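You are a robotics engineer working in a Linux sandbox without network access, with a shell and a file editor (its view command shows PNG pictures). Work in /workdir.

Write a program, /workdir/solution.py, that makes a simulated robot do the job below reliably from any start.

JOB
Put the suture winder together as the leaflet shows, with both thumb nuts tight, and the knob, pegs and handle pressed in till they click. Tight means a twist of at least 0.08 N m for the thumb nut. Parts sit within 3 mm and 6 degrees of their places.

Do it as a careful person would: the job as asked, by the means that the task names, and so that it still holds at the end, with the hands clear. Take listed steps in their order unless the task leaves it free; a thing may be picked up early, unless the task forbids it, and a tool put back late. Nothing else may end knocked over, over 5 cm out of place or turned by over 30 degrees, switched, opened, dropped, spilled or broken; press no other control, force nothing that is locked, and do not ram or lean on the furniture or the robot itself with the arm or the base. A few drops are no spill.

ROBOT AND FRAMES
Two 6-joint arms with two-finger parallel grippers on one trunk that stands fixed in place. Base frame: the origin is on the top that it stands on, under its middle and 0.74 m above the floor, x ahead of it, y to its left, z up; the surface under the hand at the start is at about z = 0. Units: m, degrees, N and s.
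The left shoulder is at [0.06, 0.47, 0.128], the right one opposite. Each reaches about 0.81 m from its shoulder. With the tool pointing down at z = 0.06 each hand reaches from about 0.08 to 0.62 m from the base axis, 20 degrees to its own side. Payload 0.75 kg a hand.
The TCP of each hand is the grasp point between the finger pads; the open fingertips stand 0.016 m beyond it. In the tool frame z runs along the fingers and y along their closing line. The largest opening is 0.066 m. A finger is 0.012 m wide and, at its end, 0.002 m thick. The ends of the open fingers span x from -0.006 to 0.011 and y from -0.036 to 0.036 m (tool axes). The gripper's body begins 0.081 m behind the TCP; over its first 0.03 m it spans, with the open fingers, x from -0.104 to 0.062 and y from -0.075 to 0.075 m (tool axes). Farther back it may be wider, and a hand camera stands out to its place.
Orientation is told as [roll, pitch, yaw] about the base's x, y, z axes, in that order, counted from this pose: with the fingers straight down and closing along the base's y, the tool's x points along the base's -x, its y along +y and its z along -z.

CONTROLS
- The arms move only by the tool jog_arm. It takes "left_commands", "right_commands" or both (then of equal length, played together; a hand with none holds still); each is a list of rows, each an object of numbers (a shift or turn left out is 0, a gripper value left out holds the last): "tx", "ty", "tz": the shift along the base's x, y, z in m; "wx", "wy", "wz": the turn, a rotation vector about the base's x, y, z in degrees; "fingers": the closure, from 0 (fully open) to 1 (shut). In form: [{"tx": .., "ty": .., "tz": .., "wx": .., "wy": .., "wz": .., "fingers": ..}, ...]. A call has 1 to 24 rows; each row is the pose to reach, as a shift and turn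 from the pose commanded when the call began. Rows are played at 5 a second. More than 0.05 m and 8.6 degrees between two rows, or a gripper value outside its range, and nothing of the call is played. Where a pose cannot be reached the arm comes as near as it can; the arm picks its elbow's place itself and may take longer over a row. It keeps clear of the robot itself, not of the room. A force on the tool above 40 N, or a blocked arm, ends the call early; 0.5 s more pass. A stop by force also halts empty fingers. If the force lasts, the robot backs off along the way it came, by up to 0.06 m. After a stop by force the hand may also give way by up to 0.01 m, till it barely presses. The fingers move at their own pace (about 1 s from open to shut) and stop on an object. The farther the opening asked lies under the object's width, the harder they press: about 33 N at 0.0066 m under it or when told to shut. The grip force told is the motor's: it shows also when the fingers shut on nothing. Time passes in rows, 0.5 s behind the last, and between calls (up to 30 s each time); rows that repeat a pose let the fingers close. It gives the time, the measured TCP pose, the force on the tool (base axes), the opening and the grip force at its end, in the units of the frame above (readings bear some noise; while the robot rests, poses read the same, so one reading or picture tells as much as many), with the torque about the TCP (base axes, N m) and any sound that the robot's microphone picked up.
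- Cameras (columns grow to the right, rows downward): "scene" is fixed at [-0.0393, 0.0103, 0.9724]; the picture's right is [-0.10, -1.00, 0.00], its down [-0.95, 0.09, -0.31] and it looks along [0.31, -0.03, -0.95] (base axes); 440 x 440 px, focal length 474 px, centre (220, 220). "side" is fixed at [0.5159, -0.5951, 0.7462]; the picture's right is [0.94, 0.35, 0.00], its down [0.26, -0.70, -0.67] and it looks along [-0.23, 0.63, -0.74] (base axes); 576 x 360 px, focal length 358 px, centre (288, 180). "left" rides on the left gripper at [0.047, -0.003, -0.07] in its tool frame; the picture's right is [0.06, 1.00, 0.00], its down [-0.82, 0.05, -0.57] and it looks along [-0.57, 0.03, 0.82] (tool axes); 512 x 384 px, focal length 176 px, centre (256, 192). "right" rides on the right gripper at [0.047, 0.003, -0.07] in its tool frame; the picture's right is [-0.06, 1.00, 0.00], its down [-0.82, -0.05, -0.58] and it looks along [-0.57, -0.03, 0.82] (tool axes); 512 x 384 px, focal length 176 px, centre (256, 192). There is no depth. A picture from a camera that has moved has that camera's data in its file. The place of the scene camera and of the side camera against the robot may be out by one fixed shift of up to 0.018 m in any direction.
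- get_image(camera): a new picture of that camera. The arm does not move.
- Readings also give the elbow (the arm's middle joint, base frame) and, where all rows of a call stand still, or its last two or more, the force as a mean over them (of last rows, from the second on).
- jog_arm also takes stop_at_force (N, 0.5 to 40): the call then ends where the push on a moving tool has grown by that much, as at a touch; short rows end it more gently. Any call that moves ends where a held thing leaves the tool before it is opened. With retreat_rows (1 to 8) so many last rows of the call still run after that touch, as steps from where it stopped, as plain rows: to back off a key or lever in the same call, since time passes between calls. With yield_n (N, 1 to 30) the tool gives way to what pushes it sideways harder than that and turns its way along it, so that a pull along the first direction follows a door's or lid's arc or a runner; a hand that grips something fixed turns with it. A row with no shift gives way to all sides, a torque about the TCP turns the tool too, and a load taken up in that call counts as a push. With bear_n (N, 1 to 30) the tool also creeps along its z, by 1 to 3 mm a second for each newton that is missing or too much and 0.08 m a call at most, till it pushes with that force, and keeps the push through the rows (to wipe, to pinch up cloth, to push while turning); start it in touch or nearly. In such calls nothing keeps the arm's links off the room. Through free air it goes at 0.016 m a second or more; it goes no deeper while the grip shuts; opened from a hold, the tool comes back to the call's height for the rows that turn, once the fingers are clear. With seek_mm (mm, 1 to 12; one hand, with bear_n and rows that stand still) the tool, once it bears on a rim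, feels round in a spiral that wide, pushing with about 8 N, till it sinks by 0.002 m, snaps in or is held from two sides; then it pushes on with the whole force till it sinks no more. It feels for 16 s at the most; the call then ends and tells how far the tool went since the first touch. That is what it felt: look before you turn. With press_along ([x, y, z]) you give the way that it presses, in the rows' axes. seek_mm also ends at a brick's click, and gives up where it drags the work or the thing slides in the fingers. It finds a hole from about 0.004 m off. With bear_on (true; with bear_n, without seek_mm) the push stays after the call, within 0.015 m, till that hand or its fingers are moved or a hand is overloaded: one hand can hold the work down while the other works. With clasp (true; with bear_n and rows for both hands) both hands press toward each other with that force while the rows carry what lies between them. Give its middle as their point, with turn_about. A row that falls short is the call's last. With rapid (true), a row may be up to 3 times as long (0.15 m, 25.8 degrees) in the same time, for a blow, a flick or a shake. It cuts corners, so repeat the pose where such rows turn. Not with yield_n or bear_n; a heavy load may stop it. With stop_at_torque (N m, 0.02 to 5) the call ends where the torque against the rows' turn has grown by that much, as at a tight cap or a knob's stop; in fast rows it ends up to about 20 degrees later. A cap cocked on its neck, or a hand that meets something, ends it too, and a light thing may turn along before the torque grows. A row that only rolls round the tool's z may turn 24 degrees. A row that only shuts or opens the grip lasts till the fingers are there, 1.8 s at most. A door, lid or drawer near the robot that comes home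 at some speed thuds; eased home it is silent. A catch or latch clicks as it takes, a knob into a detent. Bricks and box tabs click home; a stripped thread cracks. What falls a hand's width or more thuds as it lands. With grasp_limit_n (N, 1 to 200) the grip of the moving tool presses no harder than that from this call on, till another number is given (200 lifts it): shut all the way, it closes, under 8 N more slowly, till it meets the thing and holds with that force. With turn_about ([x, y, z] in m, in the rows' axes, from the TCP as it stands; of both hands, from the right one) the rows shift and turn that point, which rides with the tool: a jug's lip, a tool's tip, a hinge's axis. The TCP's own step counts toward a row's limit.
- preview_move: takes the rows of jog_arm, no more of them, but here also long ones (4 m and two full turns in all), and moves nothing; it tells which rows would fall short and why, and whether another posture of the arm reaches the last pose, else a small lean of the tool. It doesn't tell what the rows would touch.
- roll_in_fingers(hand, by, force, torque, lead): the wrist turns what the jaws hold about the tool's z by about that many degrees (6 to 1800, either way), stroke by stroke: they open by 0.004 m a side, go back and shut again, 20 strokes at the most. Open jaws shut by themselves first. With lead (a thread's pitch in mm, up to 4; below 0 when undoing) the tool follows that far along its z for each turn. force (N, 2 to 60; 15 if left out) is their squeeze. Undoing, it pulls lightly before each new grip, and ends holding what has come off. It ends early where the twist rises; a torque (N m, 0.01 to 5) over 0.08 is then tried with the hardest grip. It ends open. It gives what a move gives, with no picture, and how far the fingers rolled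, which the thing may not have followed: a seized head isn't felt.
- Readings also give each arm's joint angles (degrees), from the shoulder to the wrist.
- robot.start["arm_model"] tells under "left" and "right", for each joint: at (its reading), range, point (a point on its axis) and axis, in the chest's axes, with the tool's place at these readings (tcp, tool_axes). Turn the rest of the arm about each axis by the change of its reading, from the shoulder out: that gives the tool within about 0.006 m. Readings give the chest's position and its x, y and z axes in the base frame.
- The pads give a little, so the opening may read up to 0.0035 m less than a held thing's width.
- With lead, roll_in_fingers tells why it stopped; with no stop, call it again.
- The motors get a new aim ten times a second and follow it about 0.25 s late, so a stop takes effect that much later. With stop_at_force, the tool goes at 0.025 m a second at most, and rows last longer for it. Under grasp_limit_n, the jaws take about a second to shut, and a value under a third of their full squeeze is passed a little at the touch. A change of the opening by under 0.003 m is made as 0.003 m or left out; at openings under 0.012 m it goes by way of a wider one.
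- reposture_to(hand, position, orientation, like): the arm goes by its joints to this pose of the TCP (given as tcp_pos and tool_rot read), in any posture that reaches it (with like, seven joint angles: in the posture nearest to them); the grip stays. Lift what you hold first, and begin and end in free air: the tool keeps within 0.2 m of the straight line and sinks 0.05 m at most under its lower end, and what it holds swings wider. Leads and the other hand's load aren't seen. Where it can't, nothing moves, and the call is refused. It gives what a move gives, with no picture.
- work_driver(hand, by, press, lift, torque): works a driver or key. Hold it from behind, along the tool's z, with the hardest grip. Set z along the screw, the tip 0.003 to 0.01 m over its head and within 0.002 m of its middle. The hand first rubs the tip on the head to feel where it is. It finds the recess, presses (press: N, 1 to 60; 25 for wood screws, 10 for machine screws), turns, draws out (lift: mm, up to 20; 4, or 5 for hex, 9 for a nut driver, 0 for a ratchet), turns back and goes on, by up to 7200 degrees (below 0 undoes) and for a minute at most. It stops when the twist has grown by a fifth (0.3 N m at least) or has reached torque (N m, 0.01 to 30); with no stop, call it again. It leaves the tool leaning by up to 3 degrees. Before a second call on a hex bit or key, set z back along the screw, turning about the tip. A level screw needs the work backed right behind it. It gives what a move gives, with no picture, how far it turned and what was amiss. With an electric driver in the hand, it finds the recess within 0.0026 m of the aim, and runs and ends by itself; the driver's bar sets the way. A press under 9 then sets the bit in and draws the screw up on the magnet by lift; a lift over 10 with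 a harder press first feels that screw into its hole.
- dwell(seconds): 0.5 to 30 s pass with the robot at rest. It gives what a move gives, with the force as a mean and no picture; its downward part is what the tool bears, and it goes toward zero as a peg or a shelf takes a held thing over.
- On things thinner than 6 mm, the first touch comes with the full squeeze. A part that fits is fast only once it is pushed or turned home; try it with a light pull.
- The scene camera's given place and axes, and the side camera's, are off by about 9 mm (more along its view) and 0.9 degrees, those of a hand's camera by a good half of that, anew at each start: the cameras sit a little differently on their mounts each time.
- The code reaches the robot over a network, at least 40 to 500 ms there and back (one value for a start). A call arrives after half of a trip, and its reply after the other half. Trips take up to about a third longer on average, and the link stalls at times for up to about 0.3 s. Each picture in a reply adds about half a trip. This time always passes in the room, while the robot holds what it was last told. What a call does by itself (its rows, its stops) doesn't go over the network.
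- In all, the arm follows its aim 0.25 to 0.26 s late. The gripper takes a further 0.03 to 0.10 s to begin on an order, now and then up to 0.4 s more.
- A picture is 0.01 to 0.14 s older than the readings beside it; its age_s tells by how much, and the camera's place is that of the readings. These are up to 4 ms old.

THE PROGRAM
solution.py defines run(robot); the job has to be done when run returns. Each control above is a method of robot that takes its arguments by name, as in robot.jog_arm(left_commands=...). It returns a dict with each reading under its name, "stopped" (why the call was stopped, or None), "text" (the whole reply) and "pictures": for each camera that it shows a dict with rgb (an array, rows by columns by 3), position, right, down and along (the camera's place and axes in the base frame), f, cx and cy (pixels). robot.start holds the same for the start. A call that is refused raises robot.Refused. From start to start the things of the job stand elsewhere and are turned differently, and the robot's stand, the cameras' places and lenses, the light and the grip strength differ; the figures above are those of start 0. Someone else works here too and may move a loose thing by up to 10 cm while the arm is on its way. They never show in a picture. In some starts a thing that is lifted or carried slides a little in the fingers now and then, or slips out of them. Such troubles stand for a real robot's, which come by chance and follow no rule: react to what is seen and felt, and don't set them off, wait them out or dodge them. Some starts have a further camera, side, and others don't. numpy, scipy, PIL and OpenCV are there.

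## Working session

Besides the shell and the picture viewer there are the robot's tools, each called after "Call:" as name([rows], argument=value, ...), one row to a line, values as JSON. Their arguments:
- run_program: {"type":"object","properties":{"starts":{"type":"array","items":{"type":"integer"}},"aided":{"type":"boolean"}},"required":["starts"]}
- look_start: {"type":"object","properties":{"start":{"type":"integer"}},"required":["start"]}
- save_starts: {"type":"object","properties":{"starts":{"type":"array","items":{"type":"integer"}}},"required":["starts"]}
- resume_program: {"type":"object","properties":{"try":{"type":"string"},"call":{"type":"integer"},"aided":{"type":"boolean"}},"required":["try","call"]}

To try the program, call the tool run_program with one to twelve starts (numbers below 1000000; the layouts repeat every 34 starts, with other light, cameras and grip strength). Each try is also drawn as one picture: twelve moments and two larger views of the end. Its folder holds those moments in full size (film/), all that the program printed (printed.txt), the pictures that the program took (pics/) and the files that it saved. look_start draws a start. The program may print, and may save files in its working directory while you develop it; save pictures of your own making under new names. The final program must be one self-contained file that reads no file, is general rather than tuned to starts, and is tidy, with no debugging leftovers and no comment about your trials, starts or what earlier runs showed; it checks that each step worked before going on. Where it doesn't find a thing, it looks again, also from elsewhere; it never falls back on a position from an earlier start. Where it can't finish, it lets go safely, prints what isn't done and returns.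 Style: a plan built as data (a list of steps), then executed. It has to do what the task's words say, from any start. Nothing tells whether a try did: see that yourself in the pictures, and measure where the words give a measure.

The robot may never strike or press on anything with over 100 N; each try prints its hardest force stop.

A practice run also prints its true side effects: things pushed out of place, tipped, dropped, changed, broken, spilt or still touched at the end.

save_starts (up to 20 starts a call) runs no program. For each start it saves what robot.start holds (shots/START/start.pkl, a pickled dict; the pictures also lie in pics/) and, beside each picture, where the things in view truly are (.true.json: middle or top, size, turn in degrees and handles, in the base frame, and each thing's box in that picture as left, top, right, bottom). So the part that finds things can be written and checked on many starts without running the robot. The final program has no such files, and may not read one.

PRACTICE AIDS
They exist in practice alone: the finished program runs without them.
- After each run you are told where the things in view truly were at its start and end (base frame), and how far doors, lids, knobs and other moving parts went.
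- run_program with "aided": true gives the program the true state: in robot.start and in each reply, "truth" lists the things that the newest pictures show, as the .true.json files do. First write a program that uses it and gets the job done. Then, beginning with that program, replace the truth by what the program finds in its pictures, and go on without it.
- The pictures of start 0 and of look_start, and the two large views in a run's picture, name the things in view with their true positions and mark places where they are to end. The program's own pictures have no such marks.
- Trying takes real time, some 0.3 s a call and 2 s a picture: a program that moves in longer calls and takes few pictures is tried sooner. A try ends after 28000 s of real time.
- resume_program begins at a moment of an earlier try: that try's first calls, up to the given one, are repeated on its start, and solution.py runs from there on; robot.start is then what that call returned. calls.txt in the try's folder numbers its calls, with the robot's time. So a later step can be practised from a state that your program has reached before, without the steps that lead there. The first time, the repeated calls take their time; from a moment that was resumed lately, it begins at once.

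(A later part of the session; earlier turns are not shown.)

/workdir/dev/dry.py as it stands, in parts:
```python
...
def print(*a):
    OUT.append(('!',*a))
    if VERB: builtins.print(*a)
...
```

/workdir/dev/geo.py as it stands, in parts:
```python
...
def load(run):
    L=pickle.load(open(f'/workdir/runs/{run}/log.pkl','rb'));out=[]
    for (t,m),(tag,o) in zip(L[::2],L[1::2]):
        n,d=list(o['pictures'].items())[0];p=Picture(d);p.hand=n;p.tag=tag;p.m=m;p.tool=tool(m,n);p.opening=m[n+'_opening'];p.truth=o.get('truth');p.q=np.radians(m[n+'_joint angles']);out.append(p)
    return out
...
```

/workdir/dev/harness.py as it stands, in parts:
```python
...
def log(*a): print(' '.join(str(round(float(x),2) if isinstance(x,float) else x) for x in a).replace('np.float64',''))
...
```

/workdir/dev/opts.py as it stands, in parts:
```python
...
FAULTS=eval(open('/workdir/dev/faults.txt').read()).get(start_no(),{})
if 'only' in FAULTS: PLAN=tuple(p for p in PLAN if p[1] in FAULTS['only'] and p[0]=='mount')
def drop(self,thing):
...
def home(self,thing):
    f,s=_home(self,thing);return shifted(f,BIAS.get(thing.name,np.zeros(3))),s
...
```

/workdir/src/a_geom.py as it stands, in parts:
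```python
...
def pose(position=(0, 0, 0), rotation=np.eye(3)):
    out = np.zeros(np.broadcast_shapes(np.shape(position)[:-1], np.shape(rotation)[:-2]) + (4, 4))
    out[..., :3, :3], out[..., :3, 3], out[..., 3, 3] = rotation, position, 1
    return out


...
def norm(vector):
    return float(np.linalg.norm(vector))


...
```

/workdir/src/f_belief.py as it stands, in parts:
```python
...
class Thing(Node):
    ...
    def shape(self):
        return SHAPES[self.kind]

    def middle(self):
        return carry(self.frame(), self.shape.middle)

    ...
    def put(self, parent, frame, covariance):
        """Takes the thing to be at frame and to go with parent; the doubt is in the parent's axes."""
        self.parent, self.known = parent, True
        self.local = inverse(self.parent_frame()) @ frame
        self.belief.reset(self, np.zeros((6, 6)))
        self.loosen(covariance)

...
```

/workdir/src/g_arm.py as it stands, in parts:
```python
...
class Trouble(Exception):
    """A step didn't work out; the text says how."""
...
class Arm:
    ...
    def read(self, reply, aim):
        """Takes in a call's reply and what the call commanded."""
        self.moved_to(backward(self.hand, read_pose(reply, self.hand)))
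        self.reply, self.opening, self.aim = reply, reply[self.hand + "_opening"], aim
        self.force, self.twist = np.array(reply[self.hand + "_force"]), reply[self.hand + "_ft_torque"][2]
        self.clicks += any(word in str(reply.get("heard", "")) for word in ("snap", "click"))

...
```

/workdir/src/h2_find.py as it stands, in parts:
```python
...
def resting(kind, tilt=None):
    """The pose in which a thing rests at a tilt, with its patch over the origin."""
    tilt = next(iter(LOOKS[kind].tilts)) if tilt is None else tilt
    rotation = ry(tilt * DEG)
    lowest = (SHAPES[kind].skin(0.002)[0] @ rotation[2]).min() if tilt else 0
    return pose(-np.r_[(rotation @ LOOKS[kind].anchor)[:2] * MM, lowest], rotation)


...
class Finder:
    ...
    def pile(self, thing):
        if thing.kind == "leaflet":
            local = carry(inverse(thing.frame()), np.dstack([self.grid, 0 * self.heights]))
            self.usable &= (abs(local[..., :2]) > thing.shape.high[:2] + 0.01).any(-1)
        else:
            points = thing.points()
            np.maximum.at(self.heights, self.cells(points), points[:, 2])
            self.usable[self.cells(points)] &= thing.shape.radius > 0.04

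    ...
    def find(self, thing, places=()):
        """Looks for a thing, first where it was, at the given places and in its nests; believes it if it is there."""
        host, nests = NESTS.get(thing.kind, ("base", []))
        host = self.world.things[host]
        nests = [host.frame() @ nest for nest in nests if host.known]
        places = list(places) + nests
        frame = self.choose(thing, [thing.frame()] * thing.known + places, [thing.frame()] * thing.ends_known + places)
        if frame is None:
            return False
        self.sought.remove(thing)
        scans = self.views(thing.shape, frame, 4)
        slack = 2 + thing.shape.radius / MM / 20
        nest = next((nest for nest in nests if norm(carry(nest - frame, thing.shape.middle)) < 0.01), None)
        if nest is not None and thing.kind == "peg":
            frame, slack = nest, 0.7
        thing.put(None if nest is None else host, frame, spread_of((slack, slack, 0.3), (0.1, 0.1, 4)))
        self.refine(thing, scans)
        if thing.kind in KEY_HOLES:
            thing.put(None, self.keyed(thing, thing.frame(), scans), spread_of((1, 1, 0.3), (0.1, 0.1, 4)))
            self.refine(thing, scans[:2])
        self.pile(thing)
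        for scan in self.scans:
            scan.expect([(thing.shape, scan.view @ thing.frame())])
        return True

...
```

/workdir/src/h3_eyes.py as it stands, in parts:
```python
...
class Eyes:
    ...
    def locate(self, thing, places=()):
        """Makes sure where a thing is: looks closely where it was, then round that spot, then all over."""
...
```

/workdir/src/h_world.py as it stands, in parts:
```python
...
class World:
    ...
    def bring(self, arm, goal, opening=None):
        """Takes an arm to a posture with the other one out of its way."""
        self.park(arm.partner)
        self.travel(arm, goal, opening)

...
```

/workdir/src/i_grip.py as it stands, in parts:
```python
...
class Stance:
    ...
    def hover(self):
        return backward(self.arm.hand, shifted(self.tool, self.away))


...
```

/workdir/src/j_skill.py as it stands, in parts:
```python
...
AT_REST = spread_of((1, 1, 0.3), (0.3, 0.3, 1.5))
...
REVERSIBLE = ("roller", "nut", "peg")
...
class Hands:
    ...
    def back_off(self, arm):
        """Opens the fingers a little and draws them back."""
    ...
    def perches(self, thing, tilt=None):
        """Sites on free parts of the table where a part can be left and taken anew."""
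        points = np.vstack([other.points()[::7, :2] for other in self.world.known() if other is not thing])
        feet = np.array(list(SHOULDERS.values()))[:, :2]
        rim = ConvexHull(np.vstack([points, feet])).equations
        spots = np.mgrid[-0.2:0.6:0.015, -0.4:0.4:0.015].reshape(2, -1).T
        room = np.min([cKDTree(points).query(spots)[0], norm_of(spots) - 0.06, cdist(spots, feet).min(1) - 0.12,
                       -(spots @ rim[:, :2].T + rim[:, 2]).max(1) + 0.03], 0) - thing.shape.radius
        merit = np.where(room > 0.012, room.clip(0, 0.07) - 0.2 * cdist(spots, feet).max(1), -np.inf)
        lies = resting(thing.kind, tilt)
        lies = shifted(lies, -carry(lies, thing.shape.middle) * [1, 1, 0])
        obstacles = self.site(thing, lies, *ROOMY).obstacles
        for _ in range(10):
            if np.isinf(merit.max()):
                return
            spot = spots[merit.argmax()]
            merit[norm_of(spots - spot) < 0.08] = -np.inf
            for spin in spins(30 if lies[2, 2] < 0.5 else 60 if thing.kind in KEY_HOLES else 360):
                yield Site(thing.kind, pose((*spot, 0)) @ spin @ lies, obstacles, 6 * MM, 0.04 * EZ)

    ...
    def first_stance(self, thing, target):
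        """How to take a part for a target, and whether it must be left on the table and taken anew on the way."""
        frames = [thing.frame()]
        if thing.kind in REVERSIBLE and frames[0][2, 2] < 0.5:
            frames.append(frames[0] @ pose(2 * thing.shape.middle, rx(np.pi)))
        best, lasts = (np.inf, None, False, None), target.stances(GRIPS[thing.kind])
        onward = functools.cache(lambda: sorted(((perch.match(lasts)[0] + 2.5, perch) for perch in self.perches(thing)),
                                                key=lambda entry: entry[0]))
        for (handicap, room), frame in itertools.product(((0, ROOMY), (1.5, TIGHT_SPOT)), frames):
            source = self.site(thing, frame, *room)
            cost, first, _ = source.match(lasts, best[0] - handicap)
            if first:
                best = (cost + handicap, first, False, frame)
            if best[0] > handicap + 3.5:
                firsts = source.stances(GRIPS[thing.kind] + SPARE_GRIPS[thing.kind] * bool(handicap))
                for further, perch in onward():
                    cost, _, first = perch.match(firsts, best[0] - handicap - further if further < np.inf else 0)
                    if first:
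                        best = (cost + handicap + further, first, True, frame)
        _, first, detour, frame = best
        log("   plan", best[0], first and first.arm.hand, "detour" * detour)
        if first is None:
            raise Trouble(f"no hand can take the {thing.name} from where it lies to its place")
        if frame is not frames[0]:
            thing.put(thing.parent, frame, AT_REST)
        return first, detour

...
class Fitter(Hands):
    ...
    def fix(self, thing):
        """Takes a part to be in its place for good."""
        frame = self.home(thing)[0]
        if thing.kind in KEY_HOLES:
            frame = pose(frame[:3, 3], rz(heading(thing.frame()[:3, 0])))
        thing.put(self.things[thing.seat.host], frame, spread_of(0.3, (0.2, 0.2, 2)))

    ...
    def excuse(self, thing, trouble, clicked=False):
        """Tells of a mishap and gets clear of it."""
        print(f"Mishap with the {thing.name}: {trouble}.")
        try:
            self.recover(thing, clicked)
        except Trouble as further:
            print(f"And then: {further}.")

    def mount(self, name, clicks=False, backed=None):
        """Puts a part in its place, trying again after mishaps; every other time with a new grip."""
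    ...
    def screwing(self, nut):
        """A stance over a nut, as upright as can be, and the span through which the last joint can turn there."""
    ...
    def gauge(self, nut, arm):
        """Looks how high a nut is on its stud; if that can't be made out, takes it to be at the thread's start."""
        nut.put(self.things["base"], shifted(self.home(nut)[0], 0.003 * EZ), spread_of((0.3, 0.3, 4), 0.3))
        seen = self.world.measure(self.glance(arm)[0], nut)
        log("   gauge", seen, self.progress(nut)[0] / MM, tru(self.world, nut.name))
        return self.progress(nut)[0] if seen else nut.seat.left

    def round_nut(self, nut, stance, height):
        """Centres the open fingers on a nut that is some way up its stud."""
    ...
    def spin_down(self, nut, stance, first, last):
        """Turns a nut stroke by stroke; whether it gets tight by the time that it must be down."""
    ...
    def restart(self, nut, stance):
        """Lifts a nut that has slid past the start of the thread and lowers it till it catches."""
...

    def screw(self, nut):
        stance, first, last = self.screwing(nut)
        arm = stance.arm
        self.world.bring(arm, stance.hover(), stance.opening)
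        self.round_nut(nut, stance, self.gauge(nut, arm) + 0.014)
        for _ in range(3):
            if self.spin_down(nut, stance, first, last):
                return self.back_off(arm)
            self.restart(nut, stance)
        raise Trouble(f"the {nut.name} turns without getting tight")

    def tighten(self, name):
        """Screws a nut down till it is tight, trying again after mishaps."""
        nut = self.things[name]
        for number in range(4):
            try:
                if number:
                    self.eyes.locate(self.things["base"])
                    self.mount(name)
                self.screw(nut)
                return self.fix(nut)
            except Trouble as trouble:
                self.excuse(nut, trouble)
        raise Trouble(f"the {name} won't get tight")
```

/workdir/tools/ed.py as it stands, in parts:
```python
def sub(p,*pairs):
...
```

```bash
cd /workdir && sed -n '/== mount first nut/,$p' runs/052_start5/dev.txt | cut -c1-150 | head -70; python3 - <<'E'
import pickle
for R in ('052_start5','052_start7'):
    S=pickle.load(open(f'/workdir/runs/{R}/log.pkl','rb'))['shots']
    print(R,[(i,e[0][:8],e[5]['n']) for i,e in enumerate(S) if 'nut' in e[0]])
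E
cat dev/show.py | cut -c1-200
```

```text
== mount first nut call 188 shot 52 t 316 real 187
find first nut 1 [(1.93,[155,-250,6])]
   seated? [-46.17 282.63] 0.36
   plan 0.79 right 
   reach 0.91 ['base', 'rest']
   reach 0.92 ['base', 'rest']
   closed 20.7 33.2
   in hand 0.95 [-0.88  0.07 -1.37 -0.25 -0.38  0.  ] ['base', 'rest']
The fault: dropping first nut [-91.  64. 108.] -> (array([-85., 178.,   6.]), array([  97., -155.,    6.]), 180)
Mishap with the first nut: the first nut slipped out of the right hand.
find first nut 1 [(1.93,[93,-157,6]),(1.5,[98,-157,11]),(1.43,[97,-156,11])]
find first nut 1 [(1.82,[93,-154,6])]
   seated? [-46.75 244.82] 0.35
   plan 0.54 right 
   reach ((0.77), (0.77)) ['base', 'rest']
   reach 0.9 ['base', 'rest']
   closed 20.7 33.2
   in hand 0.92 [-0.56 -0.04 -0.96  0.49 -0.6  -0.  ] ['base', 'rest']
   in hand ((0.73), (0.74)) [-0.55 -0.04 -1.09  0.75 -0.66  0.  ] ['base', 'block']
   in hand ((0.75), (0.79)) [-0.31 -0.06 -1.44  0.67 -1.13 -0.01] ['base', 'block']
   feed short 6.6 off 0.9 F [1. 2. 4.] op 20.7 
   feed short 2.6 off 0.5 F [-0.  4.  5.] op 20.7 
   seated? [0.93 0.31] 1.23
   seated? [0.93 0.31] 1.23
Done: mount the first nut.
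== mount second nut call 234 shot 64 t 385 real 218
find second nut 1 [(1.85,[570,-261,6])]
   seated? [-44.49 469.12] 0.36
   plan 1.87 right 
   reach 0.93 ['block']
   reach 0.91 ['block']
   closed 20.5 33.1
   in hand 0.89 [-0.67  0.17  1.43  0.48  0.33  0.3 ] ['block']
The fault: dropping second nut [ -30. -144.  107.] -> (array([ -16., -144.,   12.]), array([397., -20.,  11.]), 90)
Mishap with the second nut: the second nut slipped out of the right hand.
find second nut 1 [(1.62,[395,-22,11]),(1.24,[395,-23,11]),(0.88,[394,-22,6])]
   seated? [-34.94 192.94] 90.34
   plan 2.17 right 
   reach ((0.76), (0.76)) ['base', 'rest']
   reach 0.85 ['base', 'rest']
   closed 20.7 32.6
   in hand ((0.76), (0.73)) [-1.51  0.06 -1.21 -0.01  0.75 -0.01] ['base']
   in hand ((0.68), (0.69)) [-1.14  0.07 -1.46 -0.2   0.81 -0.26] ['base', 'rest']
   in hand ((0.75), (0.77)) [-1.09  0.1  -1.67 -0.35  0.4  -0.49] ['base', 'rest']
   feed short 12.2 off 1.7 F [-1.  1.  8.] op 20.7 
   feed short 12.0 off 2.3 F [-2. -2.  8.] op 20.7 
   feed short 12.1 off 1.9 F [-1.  8.  9.] op 20.7 
   feed short 12.1 off 1.6 F [-1.  7. 10.] op 20.7 
   in hand ((0.65), (0.63)) [-1.04  0.11 -1.94 -0.33 -0.61 -0.44] ['base', 'rest']
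   seek 0 short 1.4 off 0.2 F [ 0.  3. -0.] op 20.7 
   in hand 0.94 [-2.16  0.05  1.43 -0.34 -0.31 -0.48] ['base', 'rest']
   seated? [-1.68  0.74] 1.23
   seated? [-1.68  0.74] 1.23
Done: mount the second nut.
calls 283 shots 77 real 267 cpu 44
052_start5 [(52, 'first nu', 191), (53, 'first nu', 193), (54, 'first nu', 195), (55, 'first nu', 200), (56, 'first nu', 209), (57, 'first nu', 213), (58, 'first nu', 215), (59, 'first nu', 217), (60, 'first nu', 221), (61, 'first nu', 224), (62, 'first nu', 226), (63, 'first nu', 234), (64, 'second n', 236), (65, 'second n', 238), (66, 'second n', 240), (67, 'second n', 245), (68, 'second n', 253), (69, 'second n', 256), (70, 'second n', 258), (71, 'second n', 263), (72, 'second n', 266), (73, 'second n', 268), (74, 'second n', 275), (75, 'second n', 278), (76, 'second n', 281)]
052_start7 [(46, 'first nu', 158), (47, 'first nu', 160), (48, 'first nu', 162), (49, 'first nu', 167), (50, 'first nu', 175), (51, 'first nu', 178), (52, 'first nu', 181), (53, 'first nu', 184), (54, 'first nu', 188), (55, 'first nu', 190), (56, 'first nu', 194), (57, 'first nu', 196), (58, 'first nu', 198), (59, 'first nu', 206), (60, 'second n', 209), (61, 'second n', 211), (62, 'second n', 213), (63, 'second n', 217), (64, 'second n', 225), (65, 'second n', 228), (66, 'second n', 231), (67, 'second n', 234), (68, 'second n', 236), (69, 'second n', 240), (70, 'second n', 242), (71, 'second n', 244), (72, 'second n', 248), (73, 'second n', 250), (74, 'second n', 252), (75, 'second n', 258)]
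# usage: show.py run 'tag:thing:half:index,...' -> tmp/a.png
exec(open('/workdir/dev/lib.py').read());exec(open('/workdir/dev/harness.py').read())
L=pickle.load(open(f'/workdir/runs/{sys.argv[1]}/log.pkl','rb'));ims=[];lab=[];S=L['shots']
if len(sys.argv)<3: print([(i,e[0],e[1][0]) for i,e in enumerate(S)]);sys.exit()
for spec in sys.argv[2].split(','):
    i,name,half,*raw=spec.split(':');half=int(half);w,sh=old_shot(S[int(i)]);t=w.things[name];r=w.outline_fit(sh,t)
    c=sh.picture.project(carry(inverse(sh.frame()),t.middle())).astype(int).clip(half,[512-half,384-half]) if half<192 else np.array([256,192]);z=int(np.ceil(180/half))
    B=w.bodies(sh);im=draw(sh.picture,B,z,(c[0]-half,c[1]-half,c[0]+half,c[1]+half),[(SHAPES['table'],None)] if raw==['r'] else B if raw==['a'] else [(t.shape,inverse(sh.frame())@t.frame())])
    ims.append(cv2.resize(im,(360,360),interpolation=cv2.INTER_AREA));lab.append(f'{i} {name} '+(f'{r.share:.2f} {r.points}' if r else 'none'))
sheet(ims,'/workdir/tmp/a.png',min(4,len(ims)),lab)
```

```bash
cd /workdir && python3 dev/show.py 052_start5 '53:first nut:40:r,54:first nut:40:r,55:first nut:40:r,63:first nut:40:r,58:first nut:40:r,59:first nut:40:r,60:first nut:40:r,70:second nut:40:r,71:second nut:40:r,72:second nut:40:r,75:second nut:40:r,76:second nut:40:r' | head
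```

```text
(no output)
```

View /workdir/tmp/a.png

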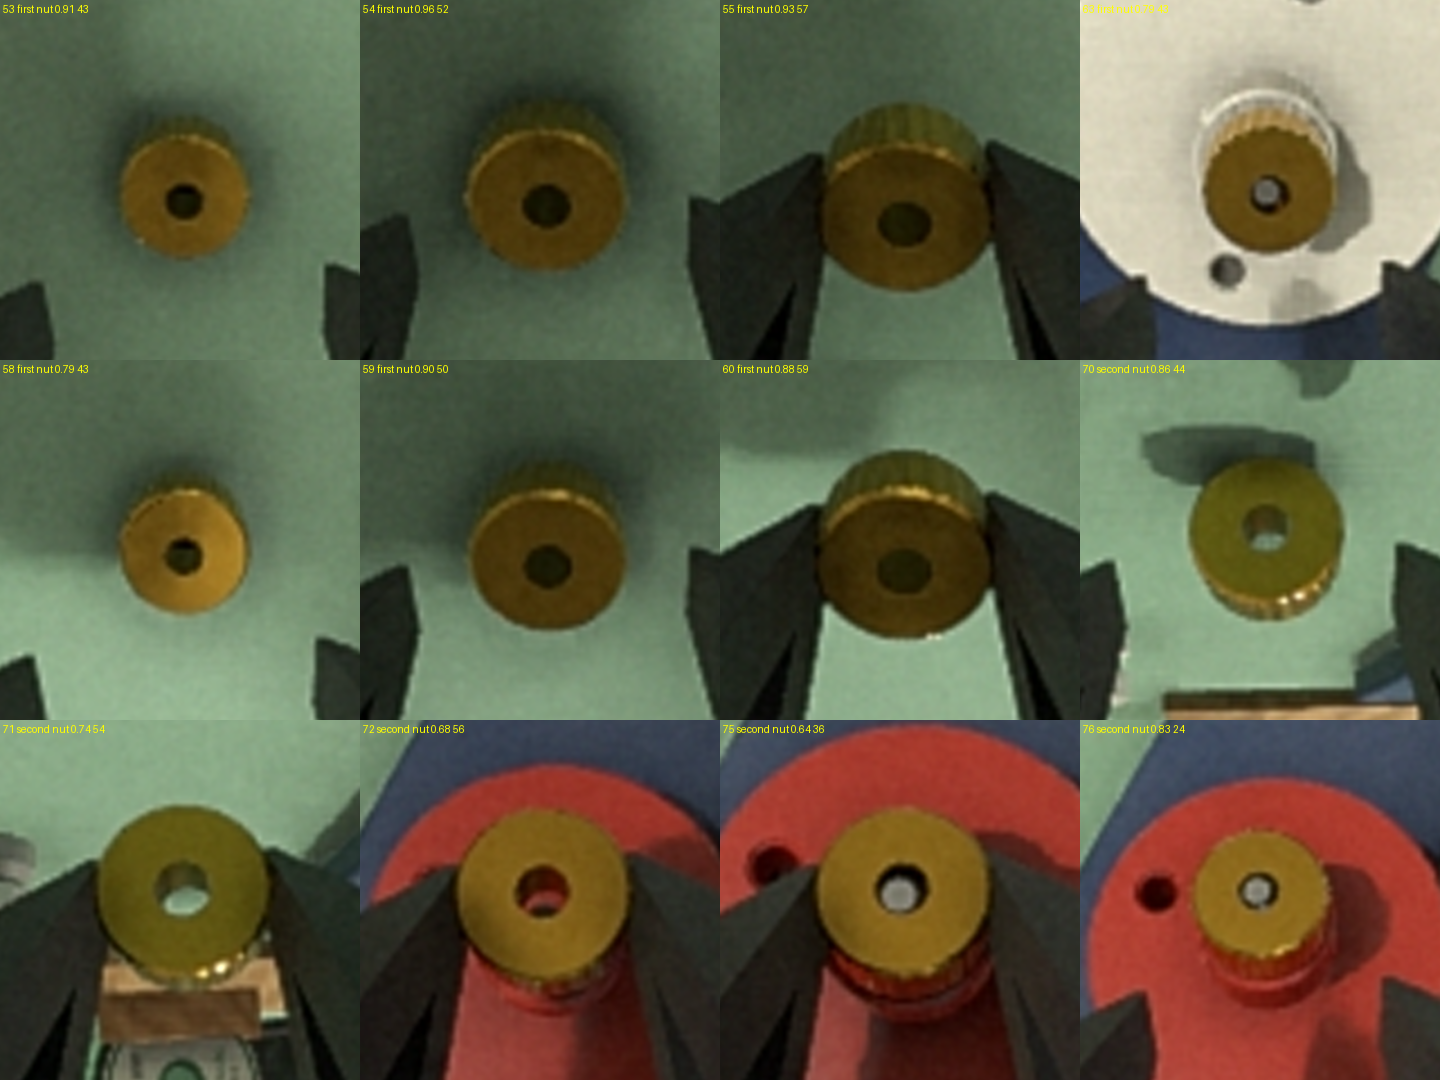

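```bash
cd /workdir && sed -i "s/if p\[1\] in FAULTS\['only'\] and p\[0\]=='mount')/if p[1] in FAULTS['only'] and (p[0]=='mount' or FAULTS.get('tighten')))/" dev/opts.py && python3 - <<'E'
P=('winding wheel','crank wheel','first nut','second nut')
open('/workdir/dev/faults.txt','w').write(repr({s:{'only':(P[0],P[2]),'tighten':1,P[2]:'carry'} for s in range(1,13)}))
E
```

```text
(no output)
```

Call:
run_program(starts=[5,8], aided=true)

```text
start 5: the program ran to its end; ended at 797 s after 404 calls; force stops 0; side effects: none; picture: runs/053_start5/film.png
truly, at the start (base frame, m): winder base middle [0.255, -0.032, 0.04], turned 102.0 degrees; yellow line reel middle [0.286, 0.266, 0.055], turned -33.0 degrees; reel axle middle [0.193, 0.262, 0.022], turned -153.0 degrees; guide roller middle [0.406, 0.091, 0.01], turned 26.0 degrees; winding wheel middle [0.448, -0.04, 0.014], turned -171.0 degrees; crank wheel middle [0.428, -0.44, 0.014], turned -161.0 degrees; axle knob middle [0.218, 0.192, 0.022], turned -162.0 degrees; thumb nut middle [0.157, -0.249, 0.006], turned 17.0 degrees; thumb nut middle [0.573, -0.257, 0.006], turned 37.0 degrees; winding peg middle [0.429, -0.26, 0.038], turned -70.0 degrees; crank handle middle [0.268, -0.295, 0.008], turned -64.0 degrees; spool rest middle [0.248, 0.254, 0.017], turned -72.0 degrees; peg block middle [0.444, -0.303, 0.009], turned -70.0 degrees; leaflet middle [0.632, -0.015, 0.133], turned -90.0 degrees
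truly, at the end (base frame, m): winder base middle [0.255, -0.032, 0.04], turned 102.0 degrees; yellow line reel middle [0.286, 0.266, 0.055], turned -33.0 degrees; reel axle middle [0.193, 0.262, 0.022], turned -153.0 degrees; guide roller middle [0.406, 0.091, 0.01], turned 26.0 degrees; winding wheel middle [0.283, 0.004, 0.032], turned -78.0 degrees; crank wheel middle [0.428, -0.44, 0.014], turned -161.0 degrees; axle knob middle [0.218, 0.192, 0.022], turned -162.0 degrees; thumb nut middle [0.157, -0.249, 0.006], turned 17.0 degrees; thumb nut middle [0.283, 0.005, 0.053], turned -26.0 degrees; winding peg middle [0.429, -0.26, 0.038], turned -70.0 degrees; winding peg middle [0.444, -0.303, 0.038], turned -70.0 degrees; crank handle middle [0.268, -0.295, 0.008], turned -64.0 degrees; spool rest middle [0.248, 0.254, 0.017], turned -72.0 degrees; peg block middle [0.444, -0.303, 0.009], turned -70.0 degrees
The fault: dropping first nut [-180. -183.   72.] -> (array([-181., -239.,   13.]), array([ 526., -162.,   11.]), 90)
Mishap with the first nut: the first nut slipped out of the right hand.
Mishap with the first nut: the first nut is nowhere to be seen.
Mishap with the first nut: the first nut is nowhere to be seen.
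Mishap with the first nut: the fingers didn't shut squarely on the first nut.
Mishap with the first nut: the fingers didn't shut squarely on the first nut.
calls 404 shots 115 real 403 cpu 86

start 8: the program ran to its end; ended at 400 s after 206 calls; force stops 0; side effects: none; picture: runs/053_start8/film.png
truly, at the start (base frame, m): winder base middle [0.366, -0.032, 0.04], turned -89.0 degrees; yellow line reel middle [0.387, 0.235, 0.055], turned -62.0 degrees; reel axle middle [0.304, 0.278, 0.022], turned 178.0 degrees; guide roller middle [0.494, -0.061, 0.01], turned -45.0 degrees; winding wheel middle [0.441, -0.246, 0.014], turned -90.0 degrees; crank wheel middle [0.335, -0.284, 0.014], turned -68.0 degrees; axle knob middle [0.291, 0.204, 0.022], turned 169.0 degrees; thumb nut middle [0.148, -0.068, 0.006], turned -96.0 degrees; thumb nut middle [0.224, -0.106, 0.006], turned 72.0 degrees; winding peg middle [0.235, -0.216, 0.038], turned -102.0 degrees; winding peg middle [0.226, -0.26, 0.038], turned -102.0 degrees; crank handle middle [0.556, -0.414, 0.008], turned -30.0 degrees; spool rest middle [0.348, 0.243, 0.017], turned -101.0 degrees; peg block middle [0.226, -0.26, 0.009], turned -102.0 degrees; leaflet middle [0.633, -0.068, 0.133], turned -91.0 degrees
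truly, at the end (base frame, m): winder base middle [0.366, -0.032, 0.04], turned -89.0 degrees; yellow line reel middle [0.387, 0.235, 0.055], turned -62.0 degrees; reel axle middle [0.304, 0.278, 0.022], turned 178.0 degrees; guide roller middle [0.494, -0.061, 0.01], turned -45.0 degrees; winding wheel middle [0.332, -0.062, 0.032], turned -89.0 degrees; crank wheel middle [0.335, -0.284, 0.014], turned -68.0 degrees; axle knob middle [0.291, 0.204, 0.022], turned 169.0 degrees; thumb nut middle [0.148, -0.068, 0.006], turned -96.0 degrees; thumb nut middle [0.331, -0.063, 0.053], turned 177.0 degrees; winding peg middle [0.235, -0.216, 0.038], turned -102.0 degrees; winding peg middle [0.226, -0.26, 0.038], turned -102.0 degrees; crank handle middle [0.556, -0.414, 0.008], turned -30.0 degrees; peg block middle [0.226, -0.26, 0.009], turned -102.0 degrees; spool rest middle [0.348, 0.243, 0.017], turned -101.0 degrees
The fault: dropping first nut [ 40. -53.  74.] -> (array([  89., -106.,    6.]), array([ 268., -119.,    6.]), 0)
Mishap with the first nut: the first nut slipped out of the right hand.
Mishap with the first nut: the first nut isn't where it was seen.
calls 206 shots 45 real 206 cpu 30
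```

```bash
cd /workdir && sed -n '/The fault/,/== tighten/p' runs/053_start5/dev.txt | cut -c1-150 | head -60; python3 - <<'E'
import pickle
L=pickle.load(open(f'/workdir/runs/053_start5/log.pkl','rb'))['calls'];last=None
for n,tag,k,a,o in L:
    if 'nut' in tag:
        for t in o.get('truth',[]):
            if t['name']=='thumb nut' and t['centre'][0]>.2:
                s=(t['centre'],t['tilt'])
                if s!=last: print(n,s,end='; ')
                last=s
E
```

```text
The fault: dropping first nut [-180. -183.   72.] -> (array([-181., -239.,   13.]), array([ 526., -162.,   11.]), 90)
Mishap with the first nut: the first nut slipped out of the right hand.
find first nut 1 [(0.3,[469,-176,6]),(0.24,[458,-420,6])]
find first nut 3 [(0.95,[201,271,16]),(0.77,[263,235,16]),(0.59,[327,252,16])]
find first nut 1 [(0.55,[263,248,85]),(0.44,[-76,-356,6]),(0.44,[-76,-356,6])]
find first nut 6 [(0.68,[289,7,54]),(0.48,[278,4,59]),(0.44,[-76,-356,6])]
find first nut 16 [(0.7,[280,4,59]),(0.63,[290,4,54]),(0.34,[257,254,80])]
find first nut 26 [(0.7,[280,4,59]),(0.63,[290,4,54]),(0.55,[226,56,24])]
Mishap with the first nut: the first nut is nowhere to be seen.
find first nut 1 [(0.52,[252,252,75]),(0.52,[252,252,75]),(0.5,[248,252,80])]
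find first nut 3 [(0.64,[280,5,59]),(0.58,[280,0,54]),(0.5,[223,57,24])]
find first nut 5 [(0.71,[289,5,54]),(0.51,[202,274,16]),(0.5,[224,65,29])]
find first nut 15 [(0.71,[280,2,54]),(0.68,[280,3,59]),(0.51,[224,56,24])]
find first nut 25 [(0.71,[280,2,54]),(0.68,[280,3,59]),(0.67,[225,56,24])]
Mishap with the first nut: the first nut is nowhere to be seen.
find first nut 1 [(0.86,[347,267,6]),(0.86,[347,267,6]),(0.79,[339,264,11])]
find first nut 1 [(0.69,[331,269,11]),(0.69,[331,269,11]),(0.48,[343,261,6])]
find first nut 4 [(0.73,[278,2,54]),(0.56,[343,261,6]),(0.45,[278,0,59])]
find first nut 6 [(0.53,[278,1,54]),(0.52,[278,1,59]),(0.51,[342,261,6])]
find first nut 16 [(0.81,[280,6,54]),(0.69,[279,2,59]),(0.51,[342,261,6])]
find first nut 1 [(1.53,[522,-164,11]),(0.65,[276,2,59]),(0.65,[283,3,54])]
find first nut 1 [(1.35,[523,-165,11])]
   seated? [-33.38 290.72] 89.86
   plan 3.81 right 
   reach ((0.57), (0.57)) []
   reach ((0.5), (0.57)) []
   closed 11.6 33.2
Mishap with the first nut: the fingers didn't shut squarely on the first nut.
find first nut 1 [(0.95,[526,-169,11]),(0.7,[-314,-458,6])]
   seated? [-33.28 300.27] 90.14
   plan 3.75 right 
   reach ((0.29), (0.32)) []
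   reach ((0.24), (0.21)) []
   closed 11.6 32.2
Mishap with the first nut: the fingers didn't shut squarely on the first nut.
find first nut 1 [(0.96,[520,-177,11]),(0.89,[520,-178,11]),(0.48,[519,-176,11])]
   seated? [-33.35 303.13] 90.39
   plan 3.44 right 
   reach ((0.75), (0.79)) ['block']
   reach 0.87 []
   closed 20.1 32.9
   in hand 0.83 [ 1.37 -0.08  1.48 -0.1   1.   -0.1 ] []
   in hand ((0.73), (0.82)) [ 1.25 -0.01  1.63 -0.23  0.7  -0.25] ['base', 'rest']
   in hand ((0.76), (0.76)) [ 1.24  0.02  1.69 -0.25  0.97 -0.3 ] ['base', 'rest']
   feed short 10.0 off 1.1 F [-2. -3.  5.] op 20.1 
   feed short 7.0 off 0.9 F [-2. -0.  6.] op 20.1 
   feed short 7.1 off 0.9 F [-5. -0. 10.] op 20.1 
   seated? [6.61 0.25] 0.88
   seated? [6.61 0.25] 0.88
Done: mount the first nut.
== tighten first nut call 338 shot 113 t 660 real 343
95 ([0.573, -0.257, 0.006], 0); 104 ([0.573, -0.258, 0.041], 0); 106 ([0.472, -0.169, 0.071], 33); 107 ([0.526, -0.162, 0.011], 90); 298 ([0.527, -0.162, 0.012], 109); 299 ([0.528, -0.164, 0.012], 99); 300 ([0.524, -0.168, 0.011], 90); 310 ([0.524, -0.167, 0.012], 110); 311 ([0.525, -0.169, 0.012], 97); 312 ([0.522, -0.172, 0.011], 90); 322 ([0.521, -0.172, 0.042], 90); 324 ([0.468, -0.097, 0.057], 79); 325 ([0.39, -0.034, 0.069], 42); 326 ([0.283, 0.004, 0.073], 1); 328 ([0.284, 0.005, 0.073], 1); 330 ([0.284, 0.004, 0.064], 1); 331 ([0.283, 0.004, 0.063], 1); 332 ([0.284, 0.004, 0.065], 1); 333 ([0.284, 0.005, 0.062], 1); 334 ([0.283, 0.005, 0.059], 0); 351 ([0.283, 0.005, 0.058], 0); 357 ([0.283, 0.005, 0.057], 0); 365 ([0.283, 0.005, 0.056], 0); 381 ([0.283, 0.005, 0.055], 0); 388 ([0.283, 0.005, 0.054], 0); 396 ([0.283, 0.005, 0.053], 0); 
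```

```bash
cd /workdir && grep -n "ends_known\|REVERSIBLE\|\.twin" src/*.py | cut -c1-170; sed -n '/^class Thing/,$p' src/f_belief.py
```

```text
src/f_belief.py:84:        self.known, self.ends_known, self.seat = False, False, None
src/h2_find.py:261:        if look.twin < 360 and carry(frame, thing.shape.middle)[2] < thing.shape.radius + 0.002:
src/h2_find.py:263:            found = rated(self.tried(thing.kind, pivot @ spins(look.twin) @ inverse(pivot) @ frame))
src/h2_find.py:275:        frame = self.choose(thing, [thing.frame()] * thing.known + places, [thing.frame()] * thing.ends_known + places)
src/h_world.py:149:            thing.ends_known, thing.letdowns = True, []
src/j_skill.py:10:REVERSIBLE = ("roller", "nut", "peg")
src/j_skill.py:44:            if not arm.partner.held and LOOKS[thing.kind].twin < 360 and self.world.turn_round(shot, thing):
src/j_skill.py:144:        thing.ends_known = target is not None
src/j_skill.py:149:        if thing.kind in REVERSIBLE and frames[0][2, 2] < 0.5:
class Thing(Node):
    def __init__(self, belief, name, kind):
        super().__init__(belief, None, np.eye(4), np.zeros((6, 6)))
        self.name, self.kind, self.looks, self.letdowns = name, kind, 0, []
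        self.known, self.ends_known, self.seat = False, False, None

    @property
    def shape(self):
        return SHAPES[self.kind]

    def middle(self):
        return carry(self.frame(), self.shape.middle)

    def letdowns_at(self, frame):
        """How often a hand has set out for the thing at about this pose since it was last taken."""
        return sum(norm(carry(frame, self.shape.middle) - spot) < 0.016 for spot in self.letdowns)

    def put(self, parent, frame, covariance):
        """Takes the thing to be at frame and to go with parent; the doubt is in the parent's axes."""
        self.parent, self.known = parent, True
        self.local = inverse(self.parent_frame()) @ frame
        self.belief.reset(self, np.zeros((6, 6)))
        self.loosen(covariance)

    def loosen(self, covariance):
        """Adds doubt about the thing's middle and about its turn round that."""
        lever = np.eye(6)
        lever[:3, 3:] = crossing(self.local[:3, :3] @ self.shape.middle)
        self.belief.reset(self, lever @ covariance @ lever.T, kept=1.0)

    def points(self):
        return carry(self.frame(), self.shape.skin(0.008 if self.kind == "leaflet" else 0.003)[0])
```

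```bash
cd /workdir && python3 - <<'E'
import glob,re,collections
c=collections.Counter()
for d in sorted(glob.glob('runs/0[3-4]*/dev.txt')+glob.glob('runs/02[6-9]*/dev.txt')):
    t=open(d).read()
    for m in re.finditer(r'== tighten(.*?)(?===|\Z)',t,re.S):
        g=len(re.findall('gauge',m.group(1)));c[g]+=1
        if g>2: print(d,g,[x[:12] for x in re.findall(r'gauge (.*)',m.group(1))])
print(c)
E
cat > tmp/e2.py <<'E'
import sys; sys.path.insert(0,'tools')
from ed import sub
sub('f_belief.py',("self.known, self.ends_known, self.seat = False, False, None","self.known, self.ends_known, self.seat = False, False, None\n        self.reversible = kind in (\"roller\", \"nut\", \"peg\")"),
("    def letdowns_at(","""    def end_for_end(self, frame):
        return frame @ pose(2 * self.shape.middle, rx(np.pi))

    def letdowns_at("""))
sub('h2_find.py',("thing.shape.high[:2] + 0.01)","thing.shape.high[:2] + 0.003)"),
("""        self.sought.remove(thing)
""","""        if thing.kind == "nut" and frame[:3, 2] @ thing.frame()[:3, 2] < -0.5:
            frame = thing.end_for_end(frame)
        self.sought.remove(thing)
"""))
sub('j_skill.py',('REVERSIBLE = ("roller", "nut", "peg")\n',''),
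("if thing.kind in REVERSIBLE and frames[0][2, 2] < 0.5:","if thing.reversible and frames[0][2, 2] < 0.5:"),
("frames.append(frames[0] @ pose(2 * thing.shape.middle, rx(np.pi)))","frames.append(thing.end_for_end(frames[0]))"),
('''        """Sites on free parts of the table where a part can be left and taken anew."""''','''        """Sites on free parts of the table where a part can be left and taken anew; an upturned nut on its side."""'''),
("        lies = resting(thing.kind, tilt)\n","        lies = resting(thing.kind, 90 if thing.kind == \"nut\" and thing.frame()[2, 2] < -0.5 else tilt)\n"),
(("    def screw(self, nut):",None),'''    def screw(self, nut):
        """Screws down a nut that sits on its stud; False if it turns without ever getting tight."""
        stance, first, last = self.screwing(nut)
        arm = stance.arm
        self.world.bring(arm, stance.hover(), stance.opening)
        self.round_nut(nut, stance, self.gauge(nut, arm) + 0.014)
        tight = self.spin_down(nut, stance, first, last)
        if not tight:
            self.restart(nut, stance)
            tight = self.spin_down(nut, stance, first, last)
        self.back_off(arm)
        return tight

    def tighten(self, name):
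        """Screws a nut down till it is tight, trying again after mishaps.

        Its faces look alike, so if its thread doesn't catch, it is put on again the other way up.
        """
        nut = self.things[name]
        for number in range(5):
            try:
                if number:
                    self.eyes.locate(self.things["base"])
                    self.mount(name)
                if self.screw(nut):
                    return self.fix(nut)
                print(f"Mishap with the {name}: its thread doesn't catch.")
                nut.put(None, nut.end_for_end(self.home(nut)[0]), AT_REST)
                nut.reversible = False
            except Trouble as trouble:
                self.excuse(nut, trouble)
        raise Trouble(f"the {name} won't get tight")
'''))
E
python3 tmp/e2.py; cat >> dev/opts.py <<'E'
_fetch=Hands.fetch
def fetch2(self,thing,target):
    if FAULTS.get(thing.name)=='flip':
        del FAULTS[thing.name];print('The fault: flipping',thing.name);thing.put(None,thing.end_for_end(thing.frame()),AT_REST);thing.reversible=False
        out=_fetch(self,thing,target);thing.reversible=True;return out
    return _fetch(self,thing,target)
Hands.fetch=fetch2
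_gauge=Fitter.gauge
def gauge2(self,nut,arm):
    h=_gauge(self,nut,arm);T=[(x['centre'][2],x['tilt']) for x in self.world.robot.last.get('truth',[]) if x['name']=='thumb nut' and norm(np.array(x['centre'])-nut.middle())<.02];log('   true',T);return h
Fitter.gauge=gauge2
E
python3 - <<'E'
P=('winding wheel','crank wheel','first nut','second nut')
open('/workdir/dev/faults.txt','w').write(repr({s:{'only':(P[s%2],P[2+s%2]),'tighten':1,P[2+s%2]:'flip'} for s in range(1,13)}))
E
grep -n "def tru" -A3 dev/harness.py | cut -c1-100
```

```text
runs/026_start3/dev.txt 3 ['True 5.29 (a', 'True 5.48 (a', 'True 1.01 (a']
runs/026_start3/dev.txt 3 ['True 6.45 (a', 'True 5.73 (a', 'False 3.0 (a']
runs/029_start4/dev.txt 4 ['True 6.01 (a', 'True 5.07 (a', 'True 0.25 (a', 'True 0.55 (a']
Counter({2: 109, 0: 3, 3: 2, 1: 1, 4: 1})
78:def tru(w,name):
79-    k=THINGS[name];T=[t for t in w.robot.last.get('truth',[]) if KIND[t['name']]==k]
80-    if not T: return None
81-    t=min(T,key=lambda t:norm(np.array(t['centre'])-w.things[name].middle()));return carry(invers
```

Call:
run_program(starts=[1,4,6,7], aided=true)

```text
start 1: the program ran to its end; ended at 690 s after 327 calls; force stops 0; side effects: none; picture: runs/054_start1/film.png
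truly, at the start (base frame, m): winder base middle [0.351, 0.006, 0.04], turned -98.0 degrees; yellow line reel middle [0.41, 0.369, 0.055], turned -49.0 degrees; reel axle middle [0.319, 0.392, 0.022], turned -169.0 degrees; guide roller middle [0.217, 0.171, 0.01], turned 59.0 degrees; winding wheel middle [0.122, 0.062, 0.014], turned 81.0 degrees; crank wheel middle [0.046, -0.157, 0.014], turned -132.0 degrees; axle knob middle [0.323, 0.317, 0.022], turned -178.0 degrees; thumb nut middle [0.175, -0.241, 0.006], turned -93.0 degrees; thumb nut middle [0.328, -0.405, 0.006], turned -163.0 degrees; winding peg middle [0.346, -0.204, 0.038], turned -107.0 degrees; winding peg middle [0.334, -0.247, 0.038], turned -107.0 degrees; crank handle middle [0.156, -0.147, 0.008], turned -154.0 degrees; peg block middle [0.333, -0.247, 0.009], turned -107.0 degrees; spool rest middle [0.37, 0.368, 0.017], turned -88.0 degrees; leaflet middle [0.583, 0.008, 0.133], turned -91.0 degrees
truly, at the end (base frame, m): winder base middle [0.351, 0.006, 0.04], turned -98.0 degrees; yellow line reel middle [0.41, 0.369, 0.055], turned -49.0 degrees; reel axle middle [0.319, 0.392, 0.022], turned -169.0 degrees; guide roller middle [0.217, 0.171, 0.01], turned 59.0 degrees; winding wheel middle [0.122, 0.062, 0.014], turned 81.0 degrees; crank wheel middle [0.351, -0.087, 0.032], turned -98.0 degrees; axle knob middle [0.323, 0.317, 0.022], turned -178.0 degrees; thumb nut middle [0.175, -0.241, 0.006], turned -93.0 degrees; thumb nut middle [0.35, -0.087, 0.053], turned 156.0 degrees; winding peg middle [0.346, -0.204, 0.038], turned -107.0 degrees; winding peg middle [0.334, -0.247, 0.038], turned -107.0 degrees; crank handle middle [0.156, -0.147, 0.008], turned -154.0 degrees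; spool rest middle [0.37, 0.368, 0.017], turned -88.0 degrees; peg block middle [0.333, -0.247, 0.009], turned -107.0 degrees
The fault: flipping second nut
Mishap with the second nut: the second nut isn't where it was seen.
Mishap with the second nut: its thread doesn't catch.
calls 327 shots 63 real 463 cpu 115

start 4: the program ran to its end; ended at 648 s after 301 calls; force stops 0; side effects: wd nut is still touched; picture: runs/054_start4/film.png
truly, at the start (base frame, m): winder base middle [0.406, -0.024, 0.04], turned -101.0 degrees; yellow line reel middle [0.433, 0.325, 0.055], turned -43.0 degrees; reel axle middle [0.341, 0.338, 0.022], turned -163.0 degrees; guide roller middle [0.211, -0.061, 0.01], turned -115.0 degrees; winding wheel middle [0.47, -0.319, 0.014], turned 48.0 degrees; crank wheel middle [0.183, -0.142, 0.014], turned 73.0 degrees; axle knob middle [0.352, 0.264, 0.022], turned -172.0 degrees; thumb nut middle [0.193, -0.279, 0.006], turned 41.0 degrees; thumb nut middle [0.143, 0.025, 0.006], turned 125.0 degrees; winding peg middle [0.316, -0.267, 0.038], turned -91.0 degrees; winding peg middle [0.315, -0.312, 0.038], turned -91.0 degrees; crank handle middle [0.247, -0.307, 0.008], turned 131.0 degrees; peg block middle [0.315, -0.312, 0.009], turned -91.0 degrees; spool rest middle [0.394, 0.32, 0.017], turned -82.0 degrees; leaflet middle [0.632, -0.015, 0.133], turned -90.0 degrees
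truly, at the end (base frame, m): winder base middle [0.406, -0.024, 0.04], turned -101.0 degrees; yellow line reel middle [0.433, 0.325, 0.055], turned -43.0 degrees; reel axle middle [0.341, 0.338, 0.022], turned -163.0 degrees; guide roller middle [0.211, -0.061, 0.01], turned -115.0 degrees; winding wheel middle [0.366, -0.046, 0.032], turned -101.0 degrees; crank wheel middle [0.183, -0.142, 0.014], turned 73.0 degrees; axle knob middle [0.352, 0.264, 0.022], turned -172.0 degrees; thumb nut middle [0.302, 0.436, 0.317], turned -137.0 degrees; thumb nut middle [0.143, 0.025, 0.006], turned 125.0 degrees; winding peg middle [0.316, -0.267, 0.038], turned -91.0 degrees; winding peg middle [0.315, -0.312, 0.038], turned -91.0 degrees; crank handle middle [0.247, -0.307, 0.008], turned 131.0 degrees; peg block middle [0.315, -0.312, 0.009], turned -91.0 degrees; spool rest middle [0.394, 0.32, 0.017], turned -82.0 degrees
n't catch.
Mishap with the first nut: the first nut sticks.
Mishap with the first nut: there is no place to put the first nut down.
Mishap with the first nut: there is no place to put the first nut down.
Mishap with the first nut: there is no place to put the first nut down.
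Mishap with the first nut: there is no place to put the first nut down.
Mishap with the first nut: there is no place to put the first nut down.
Mishap with the first nut: there is no place to put the first nut down.
Mishap with the first nut: the first nut won't go into its place.
Mishap with the first nut: there is no place to put the first nut down.
Mishap with the first nut: there is no place to put the first nut down.
Mishap with the first nut: there is no place to put the first nut down.
Mishap with the first nut: there is no place to put the first nut down.
Mishap with the first nut: there is no place to put the first nut down.
Mishap with the first nut: there is no place to put the first nut down.
Mishap with the first nut: there is no place to put the first nut down.
Mishap with the first nut: the first nut won't go into its place.
Mishap with the first nut: there is no place to put the first nut down.
Mishap with the first nut: there is no place to put the first nut down.
Mishap with the first nut: there is no place to put the first nut down.
Mishap with the first nut: there is no place to put the first nut down.
Mishap with the first nut: there is no place to put the first nut down.
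Mishap with the first nut: there is no place to put the first nut down.
Mishap with the first nut: there is no place to put the first nut down.
Mishap with the first nut: the first nut won't go into its place.
Mishap with the first nut: there is no place to put the first nut down.
Mishap with the first nut: there is no place to put the first nut down.
Mishap with the first nut: there is no place to put the first nut down.
Mishap with the first nut: there is no place to put the first nut down.
Mishap with the first nut: there is no place to put the first nut down.
Mishap with the first nut: there is no place to put the first nut down.
Mishap with the first nut: there is no place to put the first nut down.
Mishap with the first nut: the first nut won't go into its place.
Giving (dev goes on): the first nut won't get tight
The left hand isn't clear: there is no place to put the first nut down.
The left hand isn't clear: there is no place to put the first nut down.
calls 301 shots 71 real 447 cpu 117

start 6: the program ran to its end; ended at 833 s after 334 calls; force stops 0; side effects: none; picture: runs/054_start6/film.png
truly, at the start (base frame, m): winder base middle [0.35, -0.018, 0.04], turned -73.0 degrees; yellow line reel middle [0.399, 0.28, 0.055], turned -66.0 degrees; reel axle middle [0.319, 0.328, 0.022], turned 174.0 degrees; guide roller middle [0.18, 0.187, 0.01], turned 55.0 degrees; winding wheel middle [0.104, -0.022, 0.014], turned -177.0 degrees; crank wheel middle [0.07, -0.235, 0.014], turned -145.0 degrees; axle knob middle [0.301, 0.255, 0.022], turned 165.0 degrees; thumb nut middle [0.517, -0.293, 0.006], turned -159.0 degrees; thumb nut middle [0.461, -0.466, 0.006], turned 48.0 degrees; winding peg middle [0.363, -0.246, 0.038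], turned -98.0 degrees; winding peg middle [0.356, -0.291, 0.038], turned -98.0 degrees; crank handle middle [0.204, -0.278, 0.008], turned 142.0 degrees; spool rest middle [0.361, 0.29, 0.017], turned -105.0 degrees; leaflet middle [0.611, -0.029, 0.133], turned -90.0 degrees; peg block middle [0.356, -0.291, 0.009], turned -98.0 degrees
truly, at the end (base frame, m): winder base middle [0.35, -0.018, 0.04], turned -73.0 degrees; yellow line reel middle [0.399, 0.28, 0.055], turned -66.0 degrees; reel axle middle [0.319, 0.328, 0.022], turned 174.0 degrees; guide roller middle [0.18, 0.187, 0.01], turned 55.0 degrees; winding wheel middle [0.325, -0.057, 0.032], turned 107.0 degrees; crank wheel middle [0.07, -0.235, 0.014], turned -145.0 degrees; axle knob middle [0.301, 0.255, 0.022], turned 165.0 degrees; thumb nut middle [0.325, -0.057, 0.053], turned 46.0 degrees; thumb nut middle [0.461, -0.466, 0.006], turned 48.0 degrees; winding peg middle [0.363, -0.246, 0.038], turned -98.0 degrees; winding peg middle [0.356, -0.291, 0.038], turned -98.0 degrees; crank handle middle [0.204, -0.278, 0.008], turned 142.0 degrees; peg block middle [0.356, -0.291, 0.009], turned -98.0 degrees; spool rest middle [0.361, 0.29, 0.017], turned -105.0 degrees
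The fault: flipping first nut
Mishap with the first nut: its thread doesn't catch.
calls 334 shots 59 real 490 cpu 91

start 7: the program ran to its end; ended at 766 s after 363 calls; force stops 0; side effects: none; picture: runs/054_start7/film.png
truly, at the start (base frame, m): winder base middle [0.233, 0.009, 0.04], turned 169.0 degrees; yellow line reel middle [0.291, 0.284, 0.055], turned -31.0 degrees; reel axle middle [0.198, 0.277, 0.022], turned -151.0 degrees; guide roller middle [0.424, -0.024, 0.01], turned -88.0 degrees; winding wheel middle [0.564, -0.346, 0.014], turned 60.0 degrees; crank wheel middle [0.385, -0.425, 0.014], turned 135.0 degrees; axle knob middle [0.225, 0.207, 0.022], turned -160.0 degrees; thumb nut middle [0.275, -0.21, 0.006], turned 160.0 degrees; thumb nut middle [0.287, -0.159, 0.006], turned -104.0 degrees; winding peg middle [0.369, -0.172, 0.038], turned -79.0 degrees; winding peg middle [0.377, -0.216, 0.038], turned -79.0 degrees; crank handle middle [0.207, -0.279, 0.008], turned -136.0 degrees; peg block middle [0.377, -0.216, 0.009], turned -79.0 degrees; spool rest middle [0.254, 0.27, 0.017], turned -70.0 degrees; leaflet middle [0.611, -0.026, 0.133], turned -95.0 degrees
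truly, at the end (base frame, m): winder base middle [0.233, 0.009, 0.04], turned 169.0 degrees; yellow line reel middle [0.291, 0.284, 0.055], turned -31.0 degrees; reel axle middle [0.198, 0.277, 0.022], turned -151.0 degrees; guide roller middle [0.424, -0.024, 0.01], turned -88.0 degrees; winding wheel middle [0.564, -0.346, 0.014], turned 60.0 degrees; crank wheel middle [0.14, 0.015, 0.032], turned 169.0 degrees; axle knob middle [0.225, 0.207, 0.022], turned -160.0 degrees; thumb nut middle [0.275, -0.21, 0.006], turned 160.0 degrees; thumb nut middle [0.14, 0.015, 0.053], turned 13.0 degrees; winding peg middle [0.369, -0.172, 0.038], turned -79.0 degrees; winding peg middle [0.377, -0.216, 0.038], turned -79.0 degrees; crank handle middle [0.207, -0.279, 0.008], turned -136.0 degrees; spool rest middle [0.254, 0.27, 0.017], turned -70.0 degrees; peg block middle [0.377, -0.216, 0.009], turned -79.0 degrees
The fault: flipping second nut
Mishap with the second nut: its thread doesn't catch.
calls 363 shots 62 real 480 cpu 90
```

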